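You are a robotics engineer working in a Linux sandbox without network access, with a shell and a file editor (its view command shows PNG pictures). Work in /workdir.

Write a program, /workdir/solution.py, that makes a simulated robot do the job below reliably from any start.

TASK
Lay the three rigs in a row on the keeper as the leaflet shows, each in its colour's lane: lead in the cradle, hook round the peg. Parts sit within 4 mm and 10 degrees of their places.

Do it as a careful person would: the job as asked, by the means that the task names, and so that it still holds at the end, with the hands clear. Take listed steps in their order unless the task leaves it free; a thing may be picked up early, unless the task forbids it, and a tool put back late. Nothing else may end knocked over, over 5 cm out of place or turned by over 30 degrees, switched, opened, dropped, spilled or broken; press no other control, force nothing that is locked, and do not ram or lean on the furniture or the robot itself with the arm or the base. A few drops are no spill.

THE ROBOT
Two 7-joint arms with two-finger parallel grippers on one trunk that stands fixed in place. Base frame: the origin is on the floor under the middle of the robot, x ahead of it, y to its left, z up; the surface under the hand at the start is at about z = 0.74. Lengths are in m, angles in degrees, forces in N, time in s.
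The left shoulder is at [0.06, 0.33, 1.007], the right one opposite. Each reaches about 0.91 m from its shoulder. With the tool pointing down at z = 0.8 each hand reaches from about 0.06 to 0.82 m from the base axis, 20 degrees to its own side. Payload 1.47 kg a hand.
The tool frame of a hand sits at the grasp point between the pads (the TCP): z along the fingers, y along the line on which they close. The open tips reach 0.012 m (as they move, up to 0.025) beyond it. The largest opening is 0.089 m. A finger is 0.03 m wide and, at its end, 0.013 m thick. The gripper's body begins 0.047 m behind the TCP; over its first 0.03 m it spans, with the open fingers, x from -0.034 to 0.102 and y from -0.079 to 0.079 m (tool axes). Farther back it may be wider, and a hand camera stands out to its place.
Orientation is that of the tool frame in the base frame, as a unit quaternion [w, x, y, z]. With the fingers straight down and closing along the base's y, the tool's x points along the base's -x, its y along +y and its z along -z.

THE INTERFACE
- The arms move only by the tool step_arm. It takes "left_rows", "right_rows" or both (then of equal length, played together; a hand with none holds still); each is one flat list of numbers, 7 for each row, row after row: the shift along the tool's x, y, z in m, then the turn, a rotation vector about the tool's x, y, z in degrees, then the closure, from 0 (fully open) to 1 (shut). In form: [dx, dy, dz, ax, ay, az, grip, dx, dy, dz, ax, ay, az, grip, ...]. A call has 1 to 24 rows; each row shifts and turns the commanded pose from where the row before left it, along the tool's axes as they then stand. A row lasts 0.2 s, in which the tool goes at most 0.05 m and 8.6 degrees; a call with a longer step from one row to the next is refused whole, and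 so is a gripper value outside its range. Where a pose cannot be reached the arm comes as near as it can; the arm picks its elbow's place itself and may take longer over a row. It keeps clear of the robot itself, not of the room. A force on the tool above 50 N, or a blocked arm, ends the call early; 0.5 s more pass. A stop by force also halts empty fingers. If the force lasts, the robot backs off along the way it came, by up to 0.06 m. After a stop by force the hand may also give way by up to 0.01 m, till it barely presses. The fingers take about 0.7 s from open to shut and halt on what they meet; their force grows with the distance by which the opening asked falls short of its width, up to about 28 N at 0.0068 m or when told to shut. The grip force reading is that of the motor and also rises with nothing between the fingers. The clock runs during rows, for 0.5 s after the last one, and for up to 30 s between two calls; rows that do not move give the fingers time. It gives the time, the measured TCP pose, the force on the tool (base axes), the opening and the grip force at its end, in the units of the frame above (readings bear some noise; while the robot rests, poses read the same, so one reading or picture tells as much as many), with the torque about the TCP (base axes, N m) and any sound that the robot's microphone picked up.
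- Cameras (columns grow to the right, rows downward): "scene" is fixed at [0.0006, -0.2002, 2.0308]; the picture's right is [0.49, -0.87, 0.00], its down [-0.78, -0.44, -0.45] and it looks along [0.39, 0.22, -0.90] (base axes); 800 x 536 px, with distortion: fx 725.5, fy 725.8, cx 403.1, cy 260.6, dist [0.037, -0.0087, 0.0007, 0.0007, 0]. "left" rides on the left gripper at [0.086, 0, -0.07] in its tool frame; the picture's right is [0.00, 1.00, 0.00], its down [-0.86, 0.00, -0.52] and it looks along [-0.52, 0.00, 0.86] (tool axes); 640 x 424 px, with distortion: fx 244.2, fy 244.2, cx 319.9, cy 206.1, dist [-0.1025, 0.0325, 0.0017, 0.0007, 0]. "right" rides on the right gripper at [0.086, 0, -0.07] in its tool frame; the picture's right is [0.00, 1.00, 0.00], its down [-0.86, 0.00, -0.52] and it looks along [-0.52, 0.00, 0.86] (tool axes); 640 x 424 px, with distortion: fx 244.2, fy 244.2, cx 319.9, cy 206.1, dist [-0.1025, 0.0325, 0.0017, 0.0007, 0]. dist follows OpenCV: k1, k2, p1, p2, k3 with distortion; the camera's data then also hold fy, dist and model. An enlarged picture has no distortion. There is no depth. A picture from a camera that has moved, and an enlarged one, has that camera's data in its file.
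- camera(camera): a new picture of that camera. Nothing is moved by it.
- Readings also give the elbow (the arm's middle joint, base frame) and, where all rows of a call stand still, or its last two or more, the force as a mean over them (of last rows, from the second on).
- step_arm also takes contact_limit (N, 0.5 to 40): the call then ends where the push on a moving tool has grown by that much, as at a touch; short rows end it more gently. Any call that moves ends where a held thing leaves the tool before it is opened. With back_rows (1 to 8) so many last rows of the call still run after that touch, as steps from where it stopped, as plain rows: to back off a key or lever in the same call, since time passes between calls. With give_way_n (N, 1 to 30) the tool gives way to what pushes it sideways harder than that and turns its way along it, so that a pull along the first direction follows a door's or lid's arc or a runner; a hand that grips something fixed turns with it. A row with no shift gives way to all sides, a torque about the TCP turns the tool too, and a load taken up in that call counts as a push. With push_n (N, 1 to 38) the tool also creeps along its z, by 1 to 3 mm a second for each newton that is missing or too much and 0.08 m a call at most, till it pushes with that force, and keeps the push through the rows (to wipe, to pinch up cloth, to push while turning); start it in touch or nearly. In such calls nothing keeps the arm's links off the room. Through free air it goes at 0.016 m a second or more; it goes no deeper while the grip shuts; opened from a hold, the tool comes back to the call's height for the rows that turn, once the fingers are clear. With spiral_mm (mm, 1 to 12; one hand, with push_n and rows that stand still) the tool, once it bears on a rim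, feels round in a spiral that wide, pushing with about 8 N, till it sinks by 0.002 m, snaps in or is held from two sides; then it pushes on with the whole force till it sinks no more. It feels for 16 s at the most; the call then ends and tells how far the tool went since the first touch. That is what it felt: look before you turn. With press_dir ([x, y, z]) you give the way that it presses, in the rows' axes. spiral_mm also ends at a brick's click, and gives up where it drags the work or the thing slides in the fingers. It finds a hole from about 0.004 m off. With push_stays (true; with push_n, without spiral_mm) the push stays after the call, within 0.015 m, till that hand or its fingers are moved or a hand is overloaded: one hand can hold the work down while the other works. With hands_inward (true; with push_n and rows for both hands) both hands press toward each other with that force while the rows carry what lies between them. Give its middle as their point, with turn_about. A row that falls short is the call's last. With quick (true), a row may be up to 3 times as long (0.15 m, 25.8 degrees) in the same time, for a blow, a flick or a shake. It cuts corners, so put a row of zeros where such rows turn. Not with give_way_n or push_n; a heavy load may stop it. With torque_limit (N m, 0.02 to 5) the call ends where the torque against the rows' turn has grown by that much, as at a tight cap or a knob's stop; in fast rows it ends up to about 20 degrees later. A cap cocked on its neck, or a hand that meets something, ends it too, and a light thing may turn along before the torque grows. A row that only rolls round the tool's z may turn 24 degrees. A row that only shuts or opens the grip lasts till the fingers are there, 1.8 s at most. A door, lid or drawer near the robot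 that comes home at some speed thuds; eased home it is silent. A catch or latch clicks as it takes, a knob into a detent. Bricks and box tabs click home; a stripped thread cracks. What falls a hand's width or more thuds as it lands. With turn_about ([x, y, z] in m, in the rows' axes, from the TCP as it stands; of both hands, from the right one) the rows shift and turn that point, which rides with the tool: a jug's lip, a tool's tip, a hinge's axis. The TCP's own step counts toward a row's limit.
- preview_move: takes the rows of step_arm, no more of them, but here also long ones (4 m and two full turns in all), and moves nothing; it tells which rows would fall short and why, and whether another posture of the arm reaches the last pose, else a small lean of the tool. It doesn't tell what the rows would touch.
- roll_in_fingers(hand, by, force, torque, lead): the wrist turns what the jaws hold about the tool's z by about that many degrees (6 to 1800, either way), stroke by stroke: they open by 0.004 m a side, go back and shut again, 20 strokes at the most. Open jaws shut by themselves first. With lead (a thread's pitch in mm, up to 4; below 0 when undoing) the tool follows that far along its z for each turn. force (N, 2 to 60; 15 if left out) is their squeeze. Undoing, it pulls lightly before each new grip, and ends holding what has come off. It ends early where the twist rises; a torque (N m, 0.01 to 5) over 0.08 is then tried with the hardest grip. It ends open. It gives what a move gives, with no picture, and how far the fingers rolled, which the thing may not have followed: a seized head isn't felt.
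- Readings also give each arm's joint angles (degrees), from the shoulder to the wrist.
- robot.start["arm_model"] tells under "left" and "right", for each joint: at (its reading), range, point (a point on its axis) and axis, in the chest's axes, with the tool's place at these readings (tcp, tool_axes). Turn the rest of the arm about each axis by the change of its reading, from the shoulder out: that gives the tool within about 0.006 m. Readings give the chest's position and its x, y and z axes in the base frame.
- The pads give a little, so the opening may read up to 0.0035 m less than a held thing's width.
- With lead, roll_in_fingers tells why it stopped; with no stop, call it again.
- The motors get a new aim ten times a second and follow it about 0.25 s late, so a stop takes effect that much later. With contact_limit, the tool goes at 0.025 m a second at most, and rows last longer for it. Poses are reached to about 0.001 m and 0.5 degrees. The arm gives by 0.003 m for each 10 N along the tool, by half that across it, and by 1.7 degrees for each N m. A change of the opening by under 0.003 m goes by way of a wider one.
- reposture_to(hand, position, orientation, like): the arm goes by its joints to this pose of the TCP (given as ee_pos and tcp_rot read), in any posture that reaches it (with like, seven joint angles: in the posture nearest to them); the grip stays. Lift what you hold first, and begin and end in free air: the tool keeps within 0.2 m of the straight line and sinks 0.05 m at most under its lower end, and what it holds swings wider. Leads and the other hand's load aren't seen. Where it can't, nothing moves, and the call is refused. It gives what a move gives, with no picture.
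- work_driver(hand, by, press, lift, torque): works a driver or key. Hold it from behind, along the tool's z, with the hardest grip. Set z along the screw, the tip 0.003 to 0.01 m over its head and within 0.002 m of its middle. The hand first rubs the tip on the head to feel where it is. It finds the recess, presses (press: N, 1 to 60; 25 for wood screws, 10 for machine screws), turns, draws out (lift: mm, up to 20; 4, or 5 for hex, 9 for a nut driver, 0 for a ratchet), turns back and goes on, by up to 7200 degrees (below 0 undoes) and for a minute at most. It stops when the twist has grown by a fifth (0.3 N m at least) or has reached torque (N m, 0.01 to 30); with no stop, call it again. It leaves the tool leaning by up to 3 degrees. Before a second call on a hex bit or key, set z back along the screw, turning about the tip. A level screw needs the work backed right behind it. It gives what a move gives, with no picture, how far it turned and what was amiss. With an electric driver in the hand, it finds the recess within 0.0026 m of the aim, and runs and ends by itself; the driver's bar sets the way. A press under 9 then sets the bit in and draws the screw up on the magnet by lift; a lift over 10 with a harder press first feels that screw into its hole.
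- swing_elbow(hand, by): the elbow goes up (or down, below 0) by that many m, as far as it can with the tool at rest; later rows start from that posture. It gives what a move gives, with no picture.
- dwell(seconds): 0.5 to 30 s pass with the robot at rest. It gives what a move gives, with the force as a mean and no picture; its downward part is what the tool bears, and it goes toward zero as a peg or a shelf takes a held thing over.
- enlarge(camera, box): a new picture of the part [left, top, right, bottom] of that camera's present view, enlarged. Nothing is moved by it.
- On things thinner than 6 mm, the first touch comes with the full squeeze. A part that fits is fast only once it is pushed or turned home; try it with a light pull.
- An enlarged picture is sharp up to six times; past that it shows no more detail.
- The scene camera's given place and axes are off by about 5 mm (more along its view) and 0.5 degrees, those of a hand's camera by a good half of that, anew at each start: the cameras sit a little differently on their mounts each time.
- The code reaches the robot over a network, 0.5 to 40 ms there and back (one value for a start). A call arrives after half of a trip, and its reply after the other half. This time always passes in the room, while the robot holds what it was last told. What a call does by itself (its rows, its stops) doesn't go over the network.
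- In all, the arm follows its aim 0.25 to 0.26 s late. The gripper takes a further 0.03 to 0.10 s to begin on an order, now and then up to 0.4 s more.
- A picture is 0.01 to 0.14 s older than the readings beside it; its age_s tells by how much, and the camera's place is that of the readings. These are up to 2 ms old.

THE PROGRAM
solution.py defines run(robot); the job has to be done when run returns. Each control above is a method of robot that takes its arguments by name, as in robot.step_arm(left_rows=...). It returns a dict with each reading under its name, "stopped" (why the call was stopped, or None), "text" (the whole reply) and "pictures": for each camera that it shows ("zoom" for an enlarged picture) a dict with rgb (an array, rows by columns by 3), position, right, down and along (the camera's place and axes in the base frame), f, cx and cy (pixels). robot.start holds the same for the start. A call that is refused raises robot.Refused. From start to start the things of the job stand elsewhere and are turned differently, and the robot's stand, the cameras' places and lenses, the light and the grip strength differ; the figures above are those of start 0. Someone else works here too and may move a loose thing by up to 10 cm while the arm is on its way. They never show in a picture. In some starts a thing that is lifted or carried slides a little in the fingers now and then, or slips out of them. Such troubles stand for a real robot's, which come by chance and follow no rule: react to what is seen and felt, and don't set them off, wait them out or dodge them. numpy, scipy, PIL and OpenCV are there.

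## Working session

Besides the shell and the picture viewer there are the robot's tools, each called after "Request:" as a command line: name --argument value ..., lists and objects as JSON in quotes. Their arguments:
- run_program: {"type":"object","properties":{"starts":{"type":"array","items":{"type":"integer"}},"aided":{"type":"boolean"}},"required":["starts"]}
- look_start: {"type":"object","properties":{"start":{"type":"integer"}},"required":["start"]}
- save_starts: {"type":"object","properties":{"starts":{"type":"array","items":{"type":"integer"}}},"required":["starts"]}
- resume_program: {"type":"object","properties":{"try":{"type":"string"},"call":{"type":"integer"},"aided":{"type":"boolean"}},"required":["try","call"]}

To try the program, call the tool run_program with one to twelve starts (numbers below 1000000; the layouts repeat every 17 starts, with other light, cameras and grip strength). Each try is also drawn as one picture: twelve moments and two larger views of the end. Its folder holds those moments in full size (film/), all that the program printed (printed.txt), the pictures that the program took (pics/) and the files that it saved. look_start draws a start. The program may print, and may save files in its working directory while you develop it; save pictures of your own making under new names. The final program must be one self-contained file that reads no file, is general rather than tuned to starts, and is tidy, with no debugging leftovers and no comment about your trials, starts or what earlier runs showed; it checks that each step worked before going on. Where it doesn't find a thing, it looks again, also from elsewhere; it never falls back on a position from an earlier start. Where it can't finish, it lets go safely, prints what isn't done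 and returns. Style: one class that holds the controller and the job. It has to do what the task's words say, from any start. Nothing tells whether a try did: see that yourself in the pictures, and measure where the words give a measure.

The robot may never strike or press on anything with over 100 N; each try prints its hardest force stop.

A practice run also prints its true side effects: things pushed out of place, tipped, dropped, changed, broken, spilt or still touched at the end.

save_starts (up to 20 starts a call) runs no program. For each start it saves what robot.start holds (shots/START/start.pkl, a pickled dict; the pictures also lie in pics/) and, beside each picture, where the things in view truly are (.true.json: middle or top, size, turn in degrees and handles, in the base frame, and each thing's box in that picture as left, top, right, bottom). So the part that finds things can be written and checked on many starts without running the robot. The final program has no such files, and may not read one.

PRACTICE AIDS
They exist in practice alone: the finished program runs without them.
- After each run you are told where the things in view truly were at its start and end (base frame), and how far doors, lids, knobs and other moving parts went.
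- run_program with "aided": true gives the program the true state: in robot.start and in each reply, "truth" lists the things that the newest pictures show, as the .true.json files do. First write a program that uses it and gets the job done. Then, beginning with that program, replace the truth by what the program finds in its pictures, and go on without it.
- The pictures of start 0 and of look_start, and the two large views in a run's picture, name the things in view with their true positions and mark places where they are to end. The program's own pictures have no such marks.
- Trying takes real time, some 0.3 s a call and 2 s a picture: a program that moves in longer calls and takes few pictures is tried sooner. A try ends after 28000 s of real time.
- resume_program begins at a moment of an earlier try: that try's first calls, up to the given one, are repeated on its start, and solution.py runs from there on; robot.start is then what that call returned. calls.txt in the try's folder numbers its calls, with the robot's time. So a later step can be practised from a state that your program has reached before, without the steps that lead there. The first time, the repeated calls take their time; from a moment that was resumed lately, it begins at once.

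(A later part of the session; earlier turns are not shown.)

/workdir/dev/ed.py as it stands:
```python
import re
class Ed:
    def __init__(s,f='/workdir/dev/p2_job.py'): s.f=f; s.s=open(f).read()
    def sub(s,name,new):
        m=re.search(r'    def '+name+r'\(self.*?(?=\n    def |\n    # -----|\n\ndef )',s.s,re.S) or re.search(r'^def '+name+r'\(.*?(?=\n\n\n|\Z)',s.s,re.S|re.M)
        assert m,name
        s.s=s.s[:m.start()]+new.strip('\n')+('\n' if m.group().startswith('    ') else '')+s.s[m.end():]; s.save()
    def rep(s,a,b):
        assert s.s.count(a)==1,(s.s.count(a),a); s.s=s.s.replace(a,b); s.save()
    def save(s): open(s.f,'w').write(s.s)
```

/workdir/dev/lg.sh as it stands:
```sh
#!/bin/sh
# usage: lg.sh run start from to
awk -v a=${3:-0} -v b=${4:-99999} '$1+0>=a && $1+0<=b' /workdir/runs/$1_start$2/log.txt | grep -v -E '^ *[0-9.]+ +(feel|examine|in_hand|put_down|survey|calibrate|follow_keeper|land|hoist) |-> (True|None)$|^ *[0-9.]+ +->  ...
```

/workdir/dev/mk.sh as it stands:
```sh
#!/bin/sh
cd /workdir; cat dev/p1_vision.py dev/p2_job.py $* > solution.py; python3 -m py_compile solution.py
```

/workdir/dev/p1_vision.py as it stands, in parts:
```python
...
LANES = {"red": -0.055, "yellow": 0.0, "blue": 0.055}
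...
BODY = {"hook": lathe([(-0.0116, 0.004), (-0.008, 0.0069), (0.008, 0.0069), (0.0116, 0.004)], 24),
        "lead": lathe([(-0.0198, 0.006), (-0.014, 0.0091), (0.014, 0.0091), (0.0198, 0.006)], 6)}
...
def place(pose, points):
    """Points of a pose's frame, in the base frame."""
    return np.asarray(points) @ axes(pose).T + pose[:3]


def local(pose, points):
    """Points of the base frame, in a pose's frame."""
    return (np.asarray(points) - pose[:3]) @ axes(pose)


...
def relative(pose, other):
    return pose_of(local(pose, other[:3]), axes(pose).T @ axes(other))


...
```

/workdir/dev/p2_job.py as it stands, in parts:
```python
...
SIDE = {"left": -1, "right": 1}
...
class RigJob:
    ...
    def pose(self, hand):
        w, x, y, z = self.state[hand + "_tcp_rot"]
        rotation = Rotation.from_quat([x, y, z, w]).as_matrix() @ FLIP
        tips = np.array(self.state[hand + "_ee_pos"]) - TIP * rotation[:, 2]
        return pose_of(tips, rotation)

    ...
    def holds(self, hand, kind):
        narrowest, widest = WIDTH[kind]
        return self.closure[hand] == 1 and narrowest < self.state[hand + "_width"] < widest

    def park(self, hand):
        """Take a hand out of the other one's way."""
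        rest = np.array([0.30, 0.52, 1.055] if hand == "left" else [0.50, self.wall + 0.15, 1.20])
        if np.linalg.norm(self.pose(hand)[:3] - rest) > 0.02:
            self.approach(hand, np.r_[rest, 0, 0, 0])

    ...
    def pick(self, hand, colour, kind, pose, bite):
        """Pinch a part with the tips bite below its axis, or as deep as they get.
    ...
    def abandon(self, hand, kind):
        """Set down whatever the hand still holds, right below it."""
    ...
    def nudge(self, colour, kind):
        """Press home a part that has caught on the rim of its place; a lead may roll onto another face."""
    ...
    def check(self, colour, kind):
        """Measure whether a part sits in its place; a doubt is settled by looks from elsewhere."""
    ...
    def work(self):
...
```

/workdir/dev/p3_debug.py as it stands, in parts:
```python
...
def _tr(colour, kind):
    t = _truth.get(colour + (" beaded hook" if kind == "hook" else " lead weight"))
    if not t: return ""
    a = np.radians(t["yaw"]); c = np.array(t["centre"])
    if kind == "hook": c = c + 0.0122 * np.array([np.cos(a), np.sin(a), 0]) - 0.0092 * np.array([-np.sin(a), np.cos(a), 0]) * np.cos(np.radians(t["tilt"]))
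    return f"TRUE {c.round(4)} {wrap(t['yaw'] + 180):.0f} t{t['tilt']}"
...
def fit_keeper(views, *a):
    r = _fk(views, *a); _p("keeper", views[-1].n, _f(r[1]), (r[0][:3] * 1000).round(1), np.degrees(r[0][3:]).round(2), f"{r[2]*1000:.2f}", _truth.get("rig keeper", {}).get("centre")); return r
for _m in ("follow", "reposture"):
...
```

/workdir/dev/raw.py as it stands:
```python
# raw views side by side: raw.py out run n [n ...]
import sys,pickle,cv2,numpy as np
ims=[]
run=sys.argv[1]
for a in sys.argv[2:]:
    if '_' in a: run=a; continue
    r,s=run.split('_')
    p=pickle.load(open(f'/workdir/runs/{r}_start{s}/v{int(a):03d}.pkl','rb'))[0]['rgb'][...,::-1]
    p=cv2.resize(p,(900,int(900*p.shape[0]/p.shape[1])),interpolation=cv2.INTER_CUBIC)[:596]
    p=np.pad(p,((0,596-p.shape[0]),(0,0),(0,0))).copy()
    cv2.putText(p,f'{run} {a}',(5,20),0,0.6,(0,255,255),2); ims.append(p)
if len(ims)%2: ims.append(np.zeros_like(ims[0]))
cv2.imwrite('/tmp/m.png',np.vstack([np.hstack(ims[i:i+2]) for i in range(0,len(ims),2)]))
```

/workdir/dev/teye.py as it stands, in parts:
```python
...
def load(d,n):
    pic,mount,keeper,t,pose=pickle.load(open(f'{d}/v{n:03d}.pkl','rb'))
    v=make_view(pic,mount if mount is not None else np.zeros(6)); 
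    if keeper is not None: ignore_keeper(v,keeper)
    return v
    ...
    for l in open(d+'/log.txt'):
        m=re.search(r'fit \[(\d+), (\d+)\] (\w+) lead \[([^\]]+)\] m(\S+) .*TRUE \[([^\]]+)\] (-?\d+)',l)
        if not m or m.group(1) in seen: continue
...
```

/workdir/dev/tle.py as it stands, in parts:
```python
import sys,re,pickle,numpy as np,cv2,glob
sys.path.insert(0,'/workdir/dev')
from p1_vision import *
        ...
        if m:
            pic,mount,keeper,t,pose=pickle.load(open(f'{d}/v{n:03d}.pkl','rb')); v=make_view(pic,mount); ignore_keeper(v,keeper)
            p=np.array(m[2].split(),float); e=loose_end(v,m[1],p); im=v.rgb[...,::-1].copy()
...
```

```bash
cd /workdir; W=170 dev/lg.sh 033 58 930 1080; W=170 dev/lg.sh 033 58 1310 1470 | grep -v "keeper\|-> \.$\|fol None\|reposture"
```

```text
931 fol touch [.6563 -.1682 .7429 85.2 0.7 4.0] off [ 0.4 -0.4 12.7] F [0.2, -0.5, -1.0] w .0138 J3 -6.8 cr .000
935 seat_lead blue
941 fit [108, 109] blue hook [.6565 -.1672 .7475 80.3 -0.9 16.6] m0.10 w0.82 TRUE [ .6561 -.1675 .745 ] 80 t14
951 fit [110, 111] blue lead [.6497 -.3756 .7490 150.4 -0.5 0.8] m0.09 w1.00 TRUE [ .647 -.375 .748] 150 t120
951 pick right blue lead [.6497 -.3756 .7490 150.4 -0.5 0.8] .003
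957 -> [.0000 .0000 .0036 0.0 -0.2 -0.1] None
959 shift right blue lead [.0000 .0000 .0036 0.0 -0.2 -0.1] [.6509 -.3399 .7481 100.2 0.0 0.0]
960 fol the held thing left th [.6501 -.3763 .7858 150.2 -0.2 0.9] off [ 0. 0.2 -8.2] F [0.5, 0.5, 0.4] w 0.0 J3 -11.4 cr .042
968 -> False
979 -> {'hook': '[.6565 -.1672 .7475 80.3 -0.9 16.6]', 'lead': '[.6634 -.3325 .7489 158.1 3.8 8.5]'}
979 seat_lead blue
986 fit [114, 115] blue hook [.6560 -.1664 .7479 77.6 -1.8 17.2] m0.14 w0.91 TRUE [ .6556 -.1669 .745 ] 77 t14
996 fit [116, 117] blue lead [.6645 -.3333 .7481 156.3 -2.4 -3.4] m0.25 w1.00 TRUE [ .662 -.333 .748] 155 t0
996 pick right blue lead [.6645 -.3333 .7481 156.3 -2.4 -3.4] .003
1003 -> [.0003 .0000 .0013 0.0 -1.3 -0.1] None
1006 fit [118] blue lead [.6645 -.3313 .7868 155.7 -1.6 12.6] m0.16 w1.00 TRUE [ .662 -.332 .786] 156 t9
1007 RING 119 0 TRUE [ .662 -.332 .786] 156 t9
1016 set_in blue lead [.0003 .0000 .0013 0.0 -1.3 -0.1]
1019 fit [120] blue lead [.5577 -.3973 .7830 90.4 -1.9 9.1] m0.28 w1.00 TRUE [ .556 -.396 .782] 90 t13
1024 fol touch [.5551 -.4006 .7641 89.8 -0.2 -0.1] off [0.9 0.8 1. ] F [1.7, 0.2, -0.5] w .017 J3 -10.1 cr .055
1027 check blue lead
1032 fit [121, 122] blue lead [.5570 -.3991 .7620 90.5 1.0 19.6] m0.18 w1.00 TRUE [ .556 -.397 .761] 90 t20
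1037 keeper 123 [.5028 -.2795 .7521 0.4 0.0 0.0] [0.8 0.2 2.9] [-0.19 0.22 -0.46] 0.17 [0.51, -0.28, .753]
1037 -> .
1043 fit [124, 125] blue lead [.5568 -.3988 .7621 90.2 0.6 18.4] m0.21 w1.00 TRUE [ .556 -.397 .761] 90 t20
1049 keeper 126 [.5032 -.2794 .7521 0.4 0.0 0.0] [0.8 0.2 2.9] [-0.19 0.22 -0.46] 0.18 [0.51, -0.28, .753]
1049 -> .
1057 fit [127, 128] blue lead [.5569 -.3987 .7629 90.8 -0.5 20.6] m0.24 w1.00 TRUE [ .556 -.397 .761] 90 t20
1062 keeper 129 [.5029 -.2797 .7521 0.3 0.0 0.0] [0.8 0.2 2.9] [-0.19 0.22 -0.46] 0.20 [0.51, -0.28, .753]
1062 -> .
1062 -> False
1062 -> False
1062 -> False
1062 nudge blue lead
1067 rub right lead [.5569 -.3987 .7629 90.8 -0.5 20.6] [-.0008 .0007 -0. ] 9.38492512003616
1071 fol touch [.5566 -.3988 .7693 90.6 -0.2 0.1] off [-0.6 0.1 2.4] F [-1.0, -0.5, 0.8] w 0.0 J3 -12.6 cr .050
1075 check blue lead
1310 fol touch [.6585 -.1656 .7422 85.4 0.2 3.6] off [ 0.4 0.5 12.2] F [-0.3, 0.5, -0.2] w .0135 J3 -8.1 cr .000
1314 seat_lead blue
1320 fit [169, 170] blue hook [.6594 -.1440 .7473 30.1 11.0 45.6] m0.55 w0.34 TRUE [ .6593 -.1455 .745 ] 23 t14
1320 fit [169, 170] blue hook [.6597 -.1444 .7467 23.7 -1.8 16.9] m0.15 w0.90 TRUE [ .6593 -.1455 .745 ] 23 t14
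1330 fit [171, 172] blue lead [.6692 -.3619 .7481 102.1 0.8 0.2] m0.16 w1.00 TRUE [ .668 -0.36 .748] 102 t0
1330 pick right blue lead [.6692 -.3619 .7481 102.1 0.8 0.2] .003
1337 -> [.0005 .0000 -.0023 0.0 0.3 0.3] None
1338 fol the held thing left th [.6689 -.3630 .7603 102.1 0.6 -0.0] off [ -1.8 -0.9 -30.2] F [0.8, -0.4, 0.9] w .0004 J3 -12.4 cr .033
1338 shift right blue lead [.0005 .0000 -.0023 0.0 0.3 0.3] [.6536 -.3384 .7481 100.4 0.0 0.0]
1345 -> False
1355 -> {'hook': '[.6597 -.1444 .7467 23.7 -1.8 16.9]', 'lead': '[.6699 -.3614 .7497 99.2 7.8 -9.5]'}
1355 seat_lead blue
1364 fit [175, 176] blue hook [.6599 -.1443 .7474 23.0 1.5 14.6] m0.17 w0.91 TRUE [ .6593 -.1455 .745 ] 23 t14
1374 fit [177, 178] blue lead [.6715 -.3622 .7480 101.7 1.5 -1.8] m0.14 w1.00 TRUE [ 0.67 -0.36 .748] 102 t0
1374 pick right blue lead [.6715 -.3622 .7480 101.7 1.5 -1.8] .003
1380 -> [.0005 .0000 .0010 0.0 0.4 -0.0] None
1383 fit [179] blue lead [.6733 -.3605 .7863 102.6 -2.8 5.6] m0.18 w1.00 TRUE [ .672 -0.36 .786] 102 t7
1384 RING 180 0 TRUE [ .672 -0.36 .786] 102 t7
1391 set_in blue lead [.0005 .0000 .0010 0.0 0.4 -0.0]
1393 fit [181] blue lead [.5608 -.3978 .7832 90.4 -2.7 13.5] m0.16 w1.00 TRUE [ 0.56 -.396 .783] 90 t9
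1398 fol touch [.5575 -.3988 .7639 90.4 0.0 -0.2] off [ 0.2 -0.1 0.8] F [0.2, 0.6, 0.2] w .0177 J3 -17.0 cr .041
1401 check blue lead
1406 fit [182, 183] blue lead [.5573 -.3981 .7620 90.2 1.2 12.1] m0.17 w1.00 TRUE [ .557 -.397 .761] 90 t13
1417 fit [185, 186] blue lead [.5571 -.3979 .7619 90.0 1.7 12.6] m0.20 w1.00 TRUE [ .557 -.397 .761] 90 t13
1430 fit [188, 189] blue lead [.5572 -.3985 .7618 90.2 1.3 12.8] m0.17 w1.00 TRUE [ .557 -.397 .761] 90 t13
1435 -> False
1435 -> False
1435 -> False
1435 nudge blue lead
1440 rub right lead [.5572 -.3985 .7618 90.2 1.3 12.8] [ 0. .0003 -0. ] 9.38492512003616
1444 fol touch [.5563 -.3987 .7683 90.2 -0.0 0.2] off [-0.8 -0.2 2.5] F [-0.2, 0.6, 1.2] w 0.0 J3 -13.3 cr .049
1448 check blue lead
1452 fit [191, 192] blue lead [.5577 -.3984 .7613 90.2 1.5 8.5] m0.15 w1.00 TRUE [ .557 -.397 0.76 ] 90 t7
1463 fit [194, 195] blue lead [.5577 -.3980 .7616 90.1 1.3 7.1] m0.12 w1.00 TRUE [ .557 -.397 0.76 ] 90 t7
1466 RING 196 0 TRUE [ .557 -.397 0.76 ] 90 t7
1466 seat_hook blue
```

```bash
cd /workdir; python3 dev/raw.py 033_58 113 114 118 119 120 122 128 180
```

```text
(no output)
```

View /tmp/m.png

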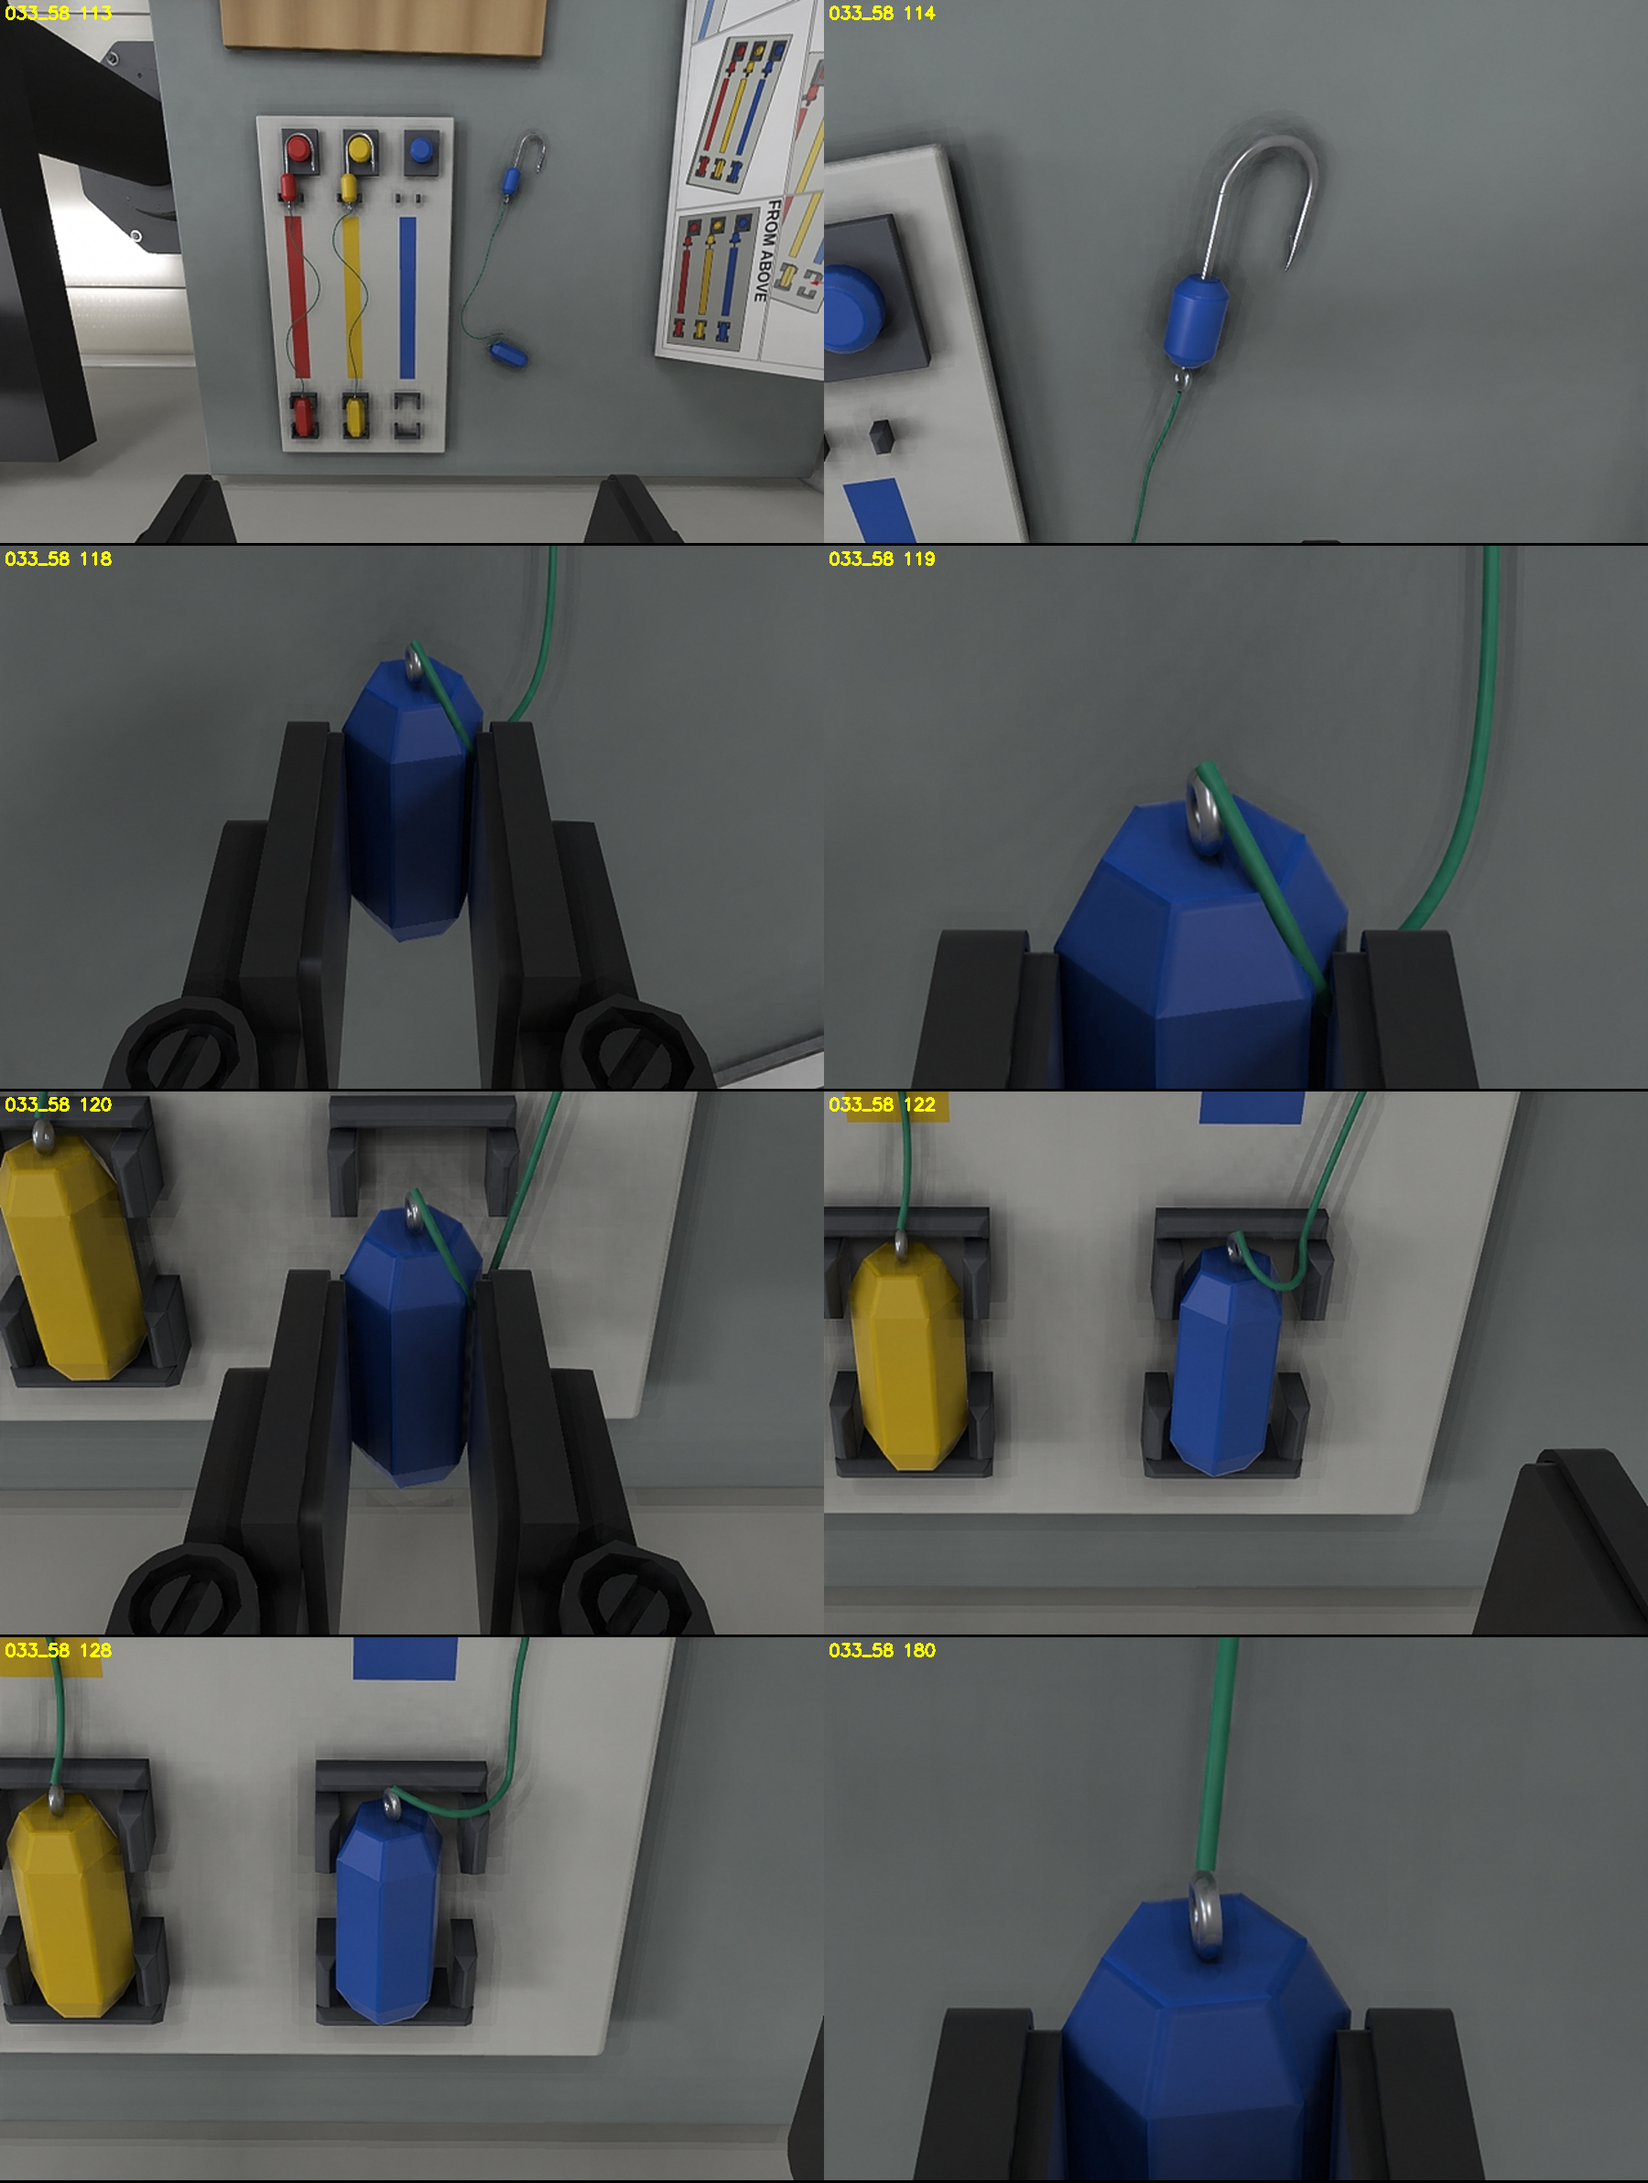

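```bash
cd /workdir; cat > /tmp/st2.py <<'EOF'
import re,glob,collections,numpy as np
rows=[]
for f in sorted(glob.glob('/workdir/runs/0[23]*_start*/log.txt')):
    run=f.split('/')[-2]
    if int(run[:3])<24: continue
    L=open(f).read().split('\n')
    for i,l in enumerate(L):
        m=re.match(r' *([\d.]+) +pick (\w+) (\w+) (\w+) \[([^]]*)\] ([\d.]+)',l)
        if not m: continue
        touch=False
        for j in range(i+1,min(i+8,len(L))):
            if 'force' in L[j]: touch=True
            r=re.match(r' *[\d.]+ +-> \[([^]]*)\] None',L[j])
            if r: break
            if '->' in L[j]: break
        if not r: continue
        p=[float(x) for x in m[5].split()];h=[float(x) for x in r[1].split()]
        t=None
        for k in range(j+1,min(j+4,len(L))):
            if 'RING' in L[k] and 'TRUE' in L[k]: t=int(L[k].split(' t')[-1]); t=min(t%60,-t%60)
        slip=any('held thing' in x for x in L[j+1:j+4])
        rows.append((run,m[1],m[4],float(m[6]),p[0],p[1],p[3],h[2],touch,t,slip))
for kind,b in(('lead',.003),('hook',.002),('hook',.005)):
    R=[r for r in rows if r[2]==kind and r[3]==b and not r[8]]
    print(kind,b,len(R),(np.percentile([r[7] for r in R],[0,2,5,10,25,50,75,90,100])*1000).round(1))
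    for r in R:
        if r[7]<b-0.0015 or (r[9] or 0)>4: print('   ',r)
R=[r for r in rows if r[2]=='lead' and r[9] is not None]
for lo,hi in((-9,1.5),(1.5,2.5),(2.5,3),(3,3.5),(3.5,9)):
    T=[r[9] for r in R if lo<=r[7]*1000<hi]; print(lo,hi,len(T),np.percentile(T,[50,75,90,100]) if T else '')
EOF
python3 /tmp/st2.py; grep -n " 133[0-9]\.\| 134[0]\." runs/033_start58/calls.txt | cut -c1-260 | head -20
```

```text
lead 0.003 235 [-2.5  0.9  2.   2.2  2.5  2.9  3.3  3.6  4.2]
    ('026_start19', '626.4', 'lead', 0.003, 0.5273, -0.4205, 83.0, -0.0001, False, None, False)
    ('027_start37', '1089.6', 'lead', 0.003, 0.623, -0.3126, 106.9, 0.0004, False, None, False)
    ('032_start52', '647.6', 'lead', 0.003, 0.673, -0.415, 69.8, 0.0009, False, None, False)
    ('032_start59', '116.2', 'lead', 0.003, 0.6012, -0.3669, 118.5, -0.0025, False, None, True)
    ('033_start50', '137.7', 'lead', 0.003, 0.5132, -0.4106, 80.2, 0.0009, False, None, False)
    ('033_start58', '996.8', 'lead', 0.003, 0.6645, -0.3333, 156.3, 0.0013, False, None, False)
    ('033_start58', '1330.9', 'lead', 0.003, 0.6692, -0.3619, 102.1, -0.0023, False, None, True)
    ('033_start58', '1374.8', 'lead', 0.003, 0.6715, -0.3622, 101.7, 0.001, False, None, False)
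hook 0.002 143 [0.7 1.  1.2 1.3 1.7 2.  2.3 2.6 3.1]
hook 0.005 60 [3.8 3.9 4.  4.2 4.5 4.8 5.  5.2 6.1]
-9 1.5 0 
1.5 2.5 0 
2.5 3 0 
3 3.5 0 
3.5 9 0 
991:991 1330.0 s step_arm
992:992 1330.9 s step_arm
993:993 1330.9 s enlarge
994:994 1332.8 s step_arm
995:995 1335.1 s step_arm
996:996 1336.1 s step_arm
997:997 1337.0 s step_arm
998:998 1338.3 s step_arm
999:999 1339.9 s step_arm
```

```bash
cd /workdir; cat > /tmp/st3.py <<'EOF'
import re,glob,collections,numpy as np
rows=[]
for f in sorted(glob.glob('/workdir/runs/0[23]*_start*/log.txt')):
    run=f.split('/')[-2]
    if int(run[:3])<24: continue
    L=open(f).read().split('\n')
    for i,l in enumerate(L):
        m=re.match(r' *([\d.]+) +pick (\w+) (\w+) lead \[([^]]*)\] 0.003',l)
        if not m: continue
        r=None
        for j in range(i+1,min(i+8,len(L))):
            r=re.match(r' *[\d.]+ +-> \[([^]]*)\] None',L[j])
            if r or '->' in L[j]: break
        if not r: continue
        p=[float(x) for x in m[4].split()];h=[float(x) for x in r[1].split()]
        t=None;seat=None;slip=False;chk=False
        for k in range(j+1,min(j+60,len(L))):
            x=L[k]
            if re.search(' (pick|seat_hook|fetch|nudge|survey) ',x): break
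            if 'held thing' in x: slip=True
            if 'RING' in x and 'TRUE' in x: t=int(x.split(' t')[-1]); t=min(t%60,-t%60)
            if ' check ' in x: chk=True
            if chk and seat is None and ' fit ' in x and 'TRUE' in x: seat=int(x.split(' t')[-1]); seat=min(seat%60,-seat%60)
        if p[2]<0.752: rows.append((run,m[1],p[2],p[2]-h[2],t,seat,slip))
print('measured z',np.percentile([r[2] for r in rows],[0,5,25,50,75,95,100]))
for lo,hi in((0.740,0.7440),(0.7440,0.7445),(0.7445,0.745),(0.745,0.7455),(0.7455,0.746),(0.746,0.747),(0.747,0.76)):
    R=[r for r in rows if lo<=r[3]<hi]
    print(lo,hi,len(R),'slips',sum(r[6] for r in R),'hand',sorted(collections.Counter(r[4] for r in R if r[4] is not None).items()),'seat',sorted(collections.Counter(r[5] for r in R if r[5] is not None).items()))
EOF
python3 /tmp/st3.py
```

```text
measured z [0.7449 0.7464 0.747  0.7473 0.7478 0.7483 0.749 ]
0.74 0.744 60 slips 4 hand [(0, 48), (1, 3), (3, 1)] seat [(0, 34), (7, 3), (10, 1), (11, 1), (18, 1)]
0.744 0.7445 58 slips 4 hand [(0, 51), (3, 2)] seat [(0, 28), (8, 1), (9, 1), (10, 2)]
0.7445 0.745 54 slips 2 hand [(0, 46), (1, 1), (3, 2), (5, 1), (6, 1)] seat [(0, 25), (2, 1), (6, 1), (10, 2), (11, 1), (20, 1)]
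0.745 0.7455 39 slips 3 hand [(0, 32), (1, 2)] seat [(0, 19), (14, 1), (16, 1)]
0.7455 0.746 7 slips 0 hand [(0, 5), (7, 1)] seat [(0, 5)]
0.746 0.747 3 slips 0 hand [(0, 1), (2, 1), (9, 1)] seat [(0, 1), (18, 1), (20, 1)]
0.747 0.76 8 slips 2 hand [(6, 1), (7, 2), (10, 1), (11, 1), (12, 1)] seat [(13, 1), (22, 1)]
```

```bash
cd /workdir; cat > /tmp/st4.py <<'EOF'
import re,glob,collections,numpy as np,pickle,sys
sys.path.insert(0,'/workdir/dev')
from p1_vision import *
rows=[]
for f in sorted(glob.glob('/workdir/runs/0[23]*_start*/log.txt')):
    run=f.split('/')[-2]
    if int(run[:3])<24: continue
    L=open(f).read().split('\n')
    for i,l in enumerate(L):
        m=re.match(r' *([\d.]+) +set_in (\w+) lead ',l)
        if not m: continue
        fit=None;seat=None;chk=False;touch=None;sr=None
        for k in range(i+1,min(i+20,len(L))):
            x=L[k]
            if ' check ' in x: chk=True
            if not chk and ' fit ' in x: fit=x
            if not chk and 'force' in x: touch=[float(a) for a in re.search(r'\[([^]]*)\] off',x)[1].split()]
            if chk and ' fit ' in x and 'TRUE' in x:
                seat=int(x.split(' t')[-1]); seat=min(seat%60,-seat%60)
                q=[float(a) for a in re.search(r'lead \[([^]]*)\]',x)[1].split()]; sr=q[5]*np.sign(np.sin(np.radians(q[3]))); break
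        if not fit or seat is None: continue
        n=int(re.search(r'fit \[(\d+)',fit)[1]); p=np.array([float(a) for a in re.search(r'lead \[([^]]*)\]',fit)[1].split()])
        try: pic,mount,keeper,truth,hand=pickle.load(open(f.replace('log.txt',f'v{n:03d}.pkl'),'rb'))
        except Exception as e: continue
        T={t['name']:t for t in truth}
        t=T.get(m[2]+' lead weight'); 
        if not t: continue
        k=T.get('rig keeper')
        lane=k['centre'][0]-0.0073+LANES[m[2]] if k else np.nan
        rows.append((run,m[1],local(hand,p[:3])[1]*1000,local(hand,t['centre'])[1]*1000,(keeper[0]+LANES[m[2]]-lane)*1000,(touch[0]-lane)*1000 if touch else np.nan,seat,sr))
A=np.array([r[2:] for r in rows],float)
print(len(A),'meas lat',A[:,0].mean(),A[:,0].std(),'true lat',A[:,1].mean(),A[:,1].std(),'corr',np.corrcoef(A[:,0],A[:,1])[0,1],'keeper err',np.nanmean(A[:,2]),np.nanstd(A[:,2]),'hand err',np.nanmean(A[:,3]),np.nanstd(A[:,3]))
for r in sorted(rows,key=lambda r:r[5] if r[5]==r[5] else 99):
    if r[6]>1 or abs(r[5])>1.0: print(r[0],r[1],*['%6.1f'%x for x in r[2:]])
print(t)
EOF
python3 /tmp/st4.py
```

```text
134 meas lat -0.11833538313169108 0.6417458034385898 true lat 0.004793755692692937 0.27741418962141046 corr 0.2255309873407261 keeper err 0.23340126813887793 0.6939110077081795 hand err 0.29626865671638397 1.0008508854908158
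033_start58 1016.6   -2.0   -0.3   -2.0   -2.6   20.0   19.6
033_start58 847.2   -1.2   -0.4   -2.0   -2.4    0.0    2.8
032_start68 680.1    0.5    0.2   -0.1   -1.7   18.0  -16.3
028_start71 418.6   -1.1   -0.0    0.8   -1.5   22.0   22.6
025_start22 129.1    0.4   -0.3   -0.6   -1.5    2.0    2.7
032_start58 1514.6   -1.1    0.1    0.6   -1.2    0.0    2.4
027_start38 243.3   -0.6   -0.3    0.3   -1.2    0.0    1.2
032_start55 347.3   -0.8   -0.1    1.0   -1.2    0.0    0.6
026_start28 639.5   -0.1    0.1   -0.3   -1.1    0.0    2.0
033_start58 672.9   -1.7   -0.2    0.7   -1.1    0.0    0.4
033_start68 641.0    0.3    0.2   -0.1   -1.1    0.0    2.3
033_start68 130.1    0.3    0.3   -0.1   -1.0    0.0    1.8
027_start42 131.6    0.2    0.4    0.2   -0.8   20.0   17.7
025_start22 340.9    0.2    0.3   -0.6   -0.6    7.0    8.3
032_start55 540.3   -0.7    0.3    1.0   -0.5   18.0   17.0
027_start27 844.2    0.7   -0.1   -0.7   -0.3   10.0   10.2
032_start50 329.1   -0.1    0.2    1.1   -0.3    7.0    7.7
033_start58 1391.5   -1.7   -0.9    0.5   -0.2   13.0   12.1
032_start53 673.8   -1.3    0.1    1.4   -0.2   10.0    9.3
027_start40 489.8   -0.8    0.1    1.3    0.1   11.0   12.9
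032_start53 984.1   -1.1    0.4    1.4    0.3   10.0   -8.9
025_start22 1067.7    0.3   -0.4    0.4    0.4   14.0   11.5
025_start21 1067.4    0.6   -0.3   -0.5    0.6    6.0    7.6
032_start52 439.7   -1.3   -0.1    1.1    0.7    9.0   -8.1
032_start64 206.5   -0.3   -0.3    0.7    0.8   11.0   -9.3
032_start59 775.3    0.5    0.1   -0.5    0.9   10.0   -8.7
027_start27 504.0    0.4    0.0   -0.7    1.0    0.0    2.6
027_start39 346.0   -0.1   -0.2    0.3    1.0    0.0    3.5
027_start42 835.8    0.5   -0.4    0.2    1.0    0.0    0.5
030_start48 838.5    0.3    0.3   -0.7    1.1    0.0    2.3
030_start45 145.2   -1.0   -0.2    1.3    1.1    0.0    0.3
030_start46 451.6    0.3   -0.3   -0.7    1.1    0.0    1.3
032_start50 153.9   -0.5   -0.1    1.1    1.1    0.0    0.4
025_start18 1209.6    0.3    0.4    0.1    1.2    0.0    2.4
027_start30 452.9    0.5    0.3    0.2    1.2    0.0    2.4
030_start43 133.4    1.1    0.3    0.0    1.2    0.0    0.9
027_start37 1517.3    0.8   -0.1   -0.3    1.3    0.0    0.4
032_start52 756.1   -1.3   -0.2    1.1    1.3    0.0    1.4
027_start35 930.5   -0.1    0.4    0.2    1.4    0.0    0.9
032_start50 515.2   -0.1   -0.4    1.1    1.5   10.0   -8.3
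032_start62 169.6    0.6   -0.2   -0.4    1.5    0.0    2.3
032_start64 511.7   -0.1   -0.3    0.7    1.6    0.0    1.3
032_start49 954.4    0.6   -0.3   -0.5    1.7    0.0    0.2
033_start50 533.6   -0.2   -0.3    1.2    1.7   16.0  -14.7
030_start47 1863.9   -0.9    0.2    0.9    2.1    0.0    2.9
026_start24 565.1    0.8    0.5   -0.4    2.1    7.0   -5.4
025_start21 342.6    0.5   -0.1   -0.5    2.3    8.0   -7.7
032_start57 139.8   -0.6   -0.2    1.2    2.3    0.0   -0.4
025_start18 916.8    0.1    0.1    0.1    2.5    0.0    0.4
032_start88 797.5    0.6    0.0    0.2    2.5    0.0    3.0
032_start57 610.9   -0.6    0.2    1.2    2.5    0.0    0.9
030_start45 1187.0   -0.7   -0.1    2.3    2.7    0.0    2.4
032_start57 424.4   -0.3   -0.2    1.2    2.7    0.0    0.8
033_start50 152.8   -0.4   -0.4    1.2    2.8    0.0    0.8
{'name': 'blue lead weight', 'centre': [0.556, -0.396, 0.784], 'size': [0.045, 0.018, 0.016], 'yaw': -90.0, 'tilt': 173, 'foot_top_z': [0.774, 0.793]}
```

```bash
cd /workdir; cat > /tmp/e2.py <<'EOF'
import sys; sys.path.insert(0,'/workdir/dev')
from ed import Ed
e=Ed()
e.rep('''        """Where the held part now sits in the hand's frame."""''','''        """Where the held part now sits in the hand's frame; the fingers keep it in their middle."""''')
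e.rep('''                return relative(self.pose(hand), fit.pose)
''','''                return relative(self.pose(hand), fit.pose) * [1, 0, 1, 1, 1, 1]
''')
e.rep('''self.pick("right", colour, "lead", pose, 0.003)''','''self.pick("right", colour, "lead", pose, 0.004)''')
e.rep('''self.pick(hand, colour, "lead", pose, 0.003)''','''self.pick(hand, colour, "lead", pose, 0.004)''')
e.rep('''        self.nudges = 0
        return self.check(colour, kind)
''','''        self.nudges = 0
        if self.check(colour, kind) and kind == "lead" and abs(self.at[colour][kind][5]) > 5:
            return self.nudge(colour, kind)
        return kind in self.seated[colour]
''')
EOF
python3 /tmp/e2.py; for d in runs/033_* runs/032_*; do echo $d $(stat -c %y $d/v001.pkl | cut -c12-19) $(stat -c %y $d/log.txt | cut -c12-19); done; ls runs/033_start68 | head -5; du -sh runs; df -h . | tail -1; uptime
```

```text
runs/033_start23 21:18:57 21:37:56
runs/033_start50 21:18:52 21:36:31
runs/033_start58 21:18:55 21:52:25
runs/033_start68 21:18:54 21:38:53
runs/032_start49 20:37:50 20:59:27
runs/032_start50 20:37:32 20:54:34
runs/032_start52 20:38:14 20:56:13
runs/032_start53 20:38:09 21:01:01
runs/032_start55 20:38:15 20:56:40
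runs/032_start57 20:37:56 20:53:00
runs/032_start58 20:37:33 21:12:19
runs/032_start59 20:37:32 21:10:07
runs/032_start62 20:37:32 20:52:57
runs/032_start64 20:37:49 20:56:59
runs/032_start68 20:37:51 20:55:24
runs/032_start88 20:38:11 21:03:13
calls.txt
film
film.png
log.txt
pics
11G	runs
/dev/vda        252G   13G   69G  16% /
 21:58:03 up  5:28,  0 users,  load average: 0.10, 0.32, 0.28
```

```bash
cd /workdir; cat > /tmp/e3.py <<'EOF'
import sys; sys.path.insert(0,'/workdir/dev')
from ed import Ed
e=Ed()
e.rep("# A rig gives some of its twist back as it falls, so the aim is taken wide, by turns more so.","# The next topple is aimed past the eye's plane, by turns more and less.")
e.sub('run','''
    def run(self):
        """Do the job, with a fresh beginning after a fault, and leave the hands empty and clear."""
        for _ in range(2):
            try:
                self.work()
                break
            except Exception as error:
                print(f"Interrupted: {error!r}")
                for hand, kind in product(SIDE, BODY):
                    if self.holds(hand, kind):
                        self.abandon(hand, kind)
        for hand in SIDE:
            self.park(hand)
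        for colour, kind in product(LANES, ("lead", "hook")):
            if kind not in self.seated[colour]:
                print(f"Not done: the {colour} {kind} is not in its place.")
''')
EOF
python3 /tmp/e3.py; tail -42 dev/p2_job.py; awk 'length>120{print FILENAME": "FNR}' dev/p1_vision.py dev/p2_job.py; dev/mk.sh dev/p3_debug.py; python3 -m pyflakes dev/p1_vision.py 2>&1 | head -3
```

```text
        if not self.seated[colour]:
            self.uncover(colour)
        failures = fruitless = 0
        for _ in range(MOST_STEPS):
            if len(self.seated[colour]) == 2 or fruitless == 3:
                break
            if len(self.at[colour]) < 2:
                self.survey(colour)
            if self.loose(colour):
                failures = 0 if self.step(colour, failures) else failures + 1
            else:
                fruitless += 1

    def work(self):
        self.park("left")
        self.find_keeper()
        for _ in range(3):
            for colour in LANES:
                self.lay(colour)
            if all([self.check(colour, kind) for colour in LANES for kind in ("lead", "hook")]):
                break

    def run(self):
        """Do the job, with a fresh beginning after a fault, and leave the hands empty and clear."""
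        for _ in range(2):
            try:
                self.work()
                break
            except Exception as error:
                print(f"Interrupted: {error!r}")
                for hand, kind in product(SIDE, BODY):
                    if self.holds(hand, kind):
                        self.abandon(hand, kind)
        for hand in SIDE:
            self.park(hand)
        for colour, kind in product(LANES, ("lead", "hook")):
            if kind not in self.seated[colour]:
                print(f"Not done: the {colour} {kind} is not in its place.")


def run(robot):
    RigJob(robot).run()
python3.13: No module named pyflakes
```

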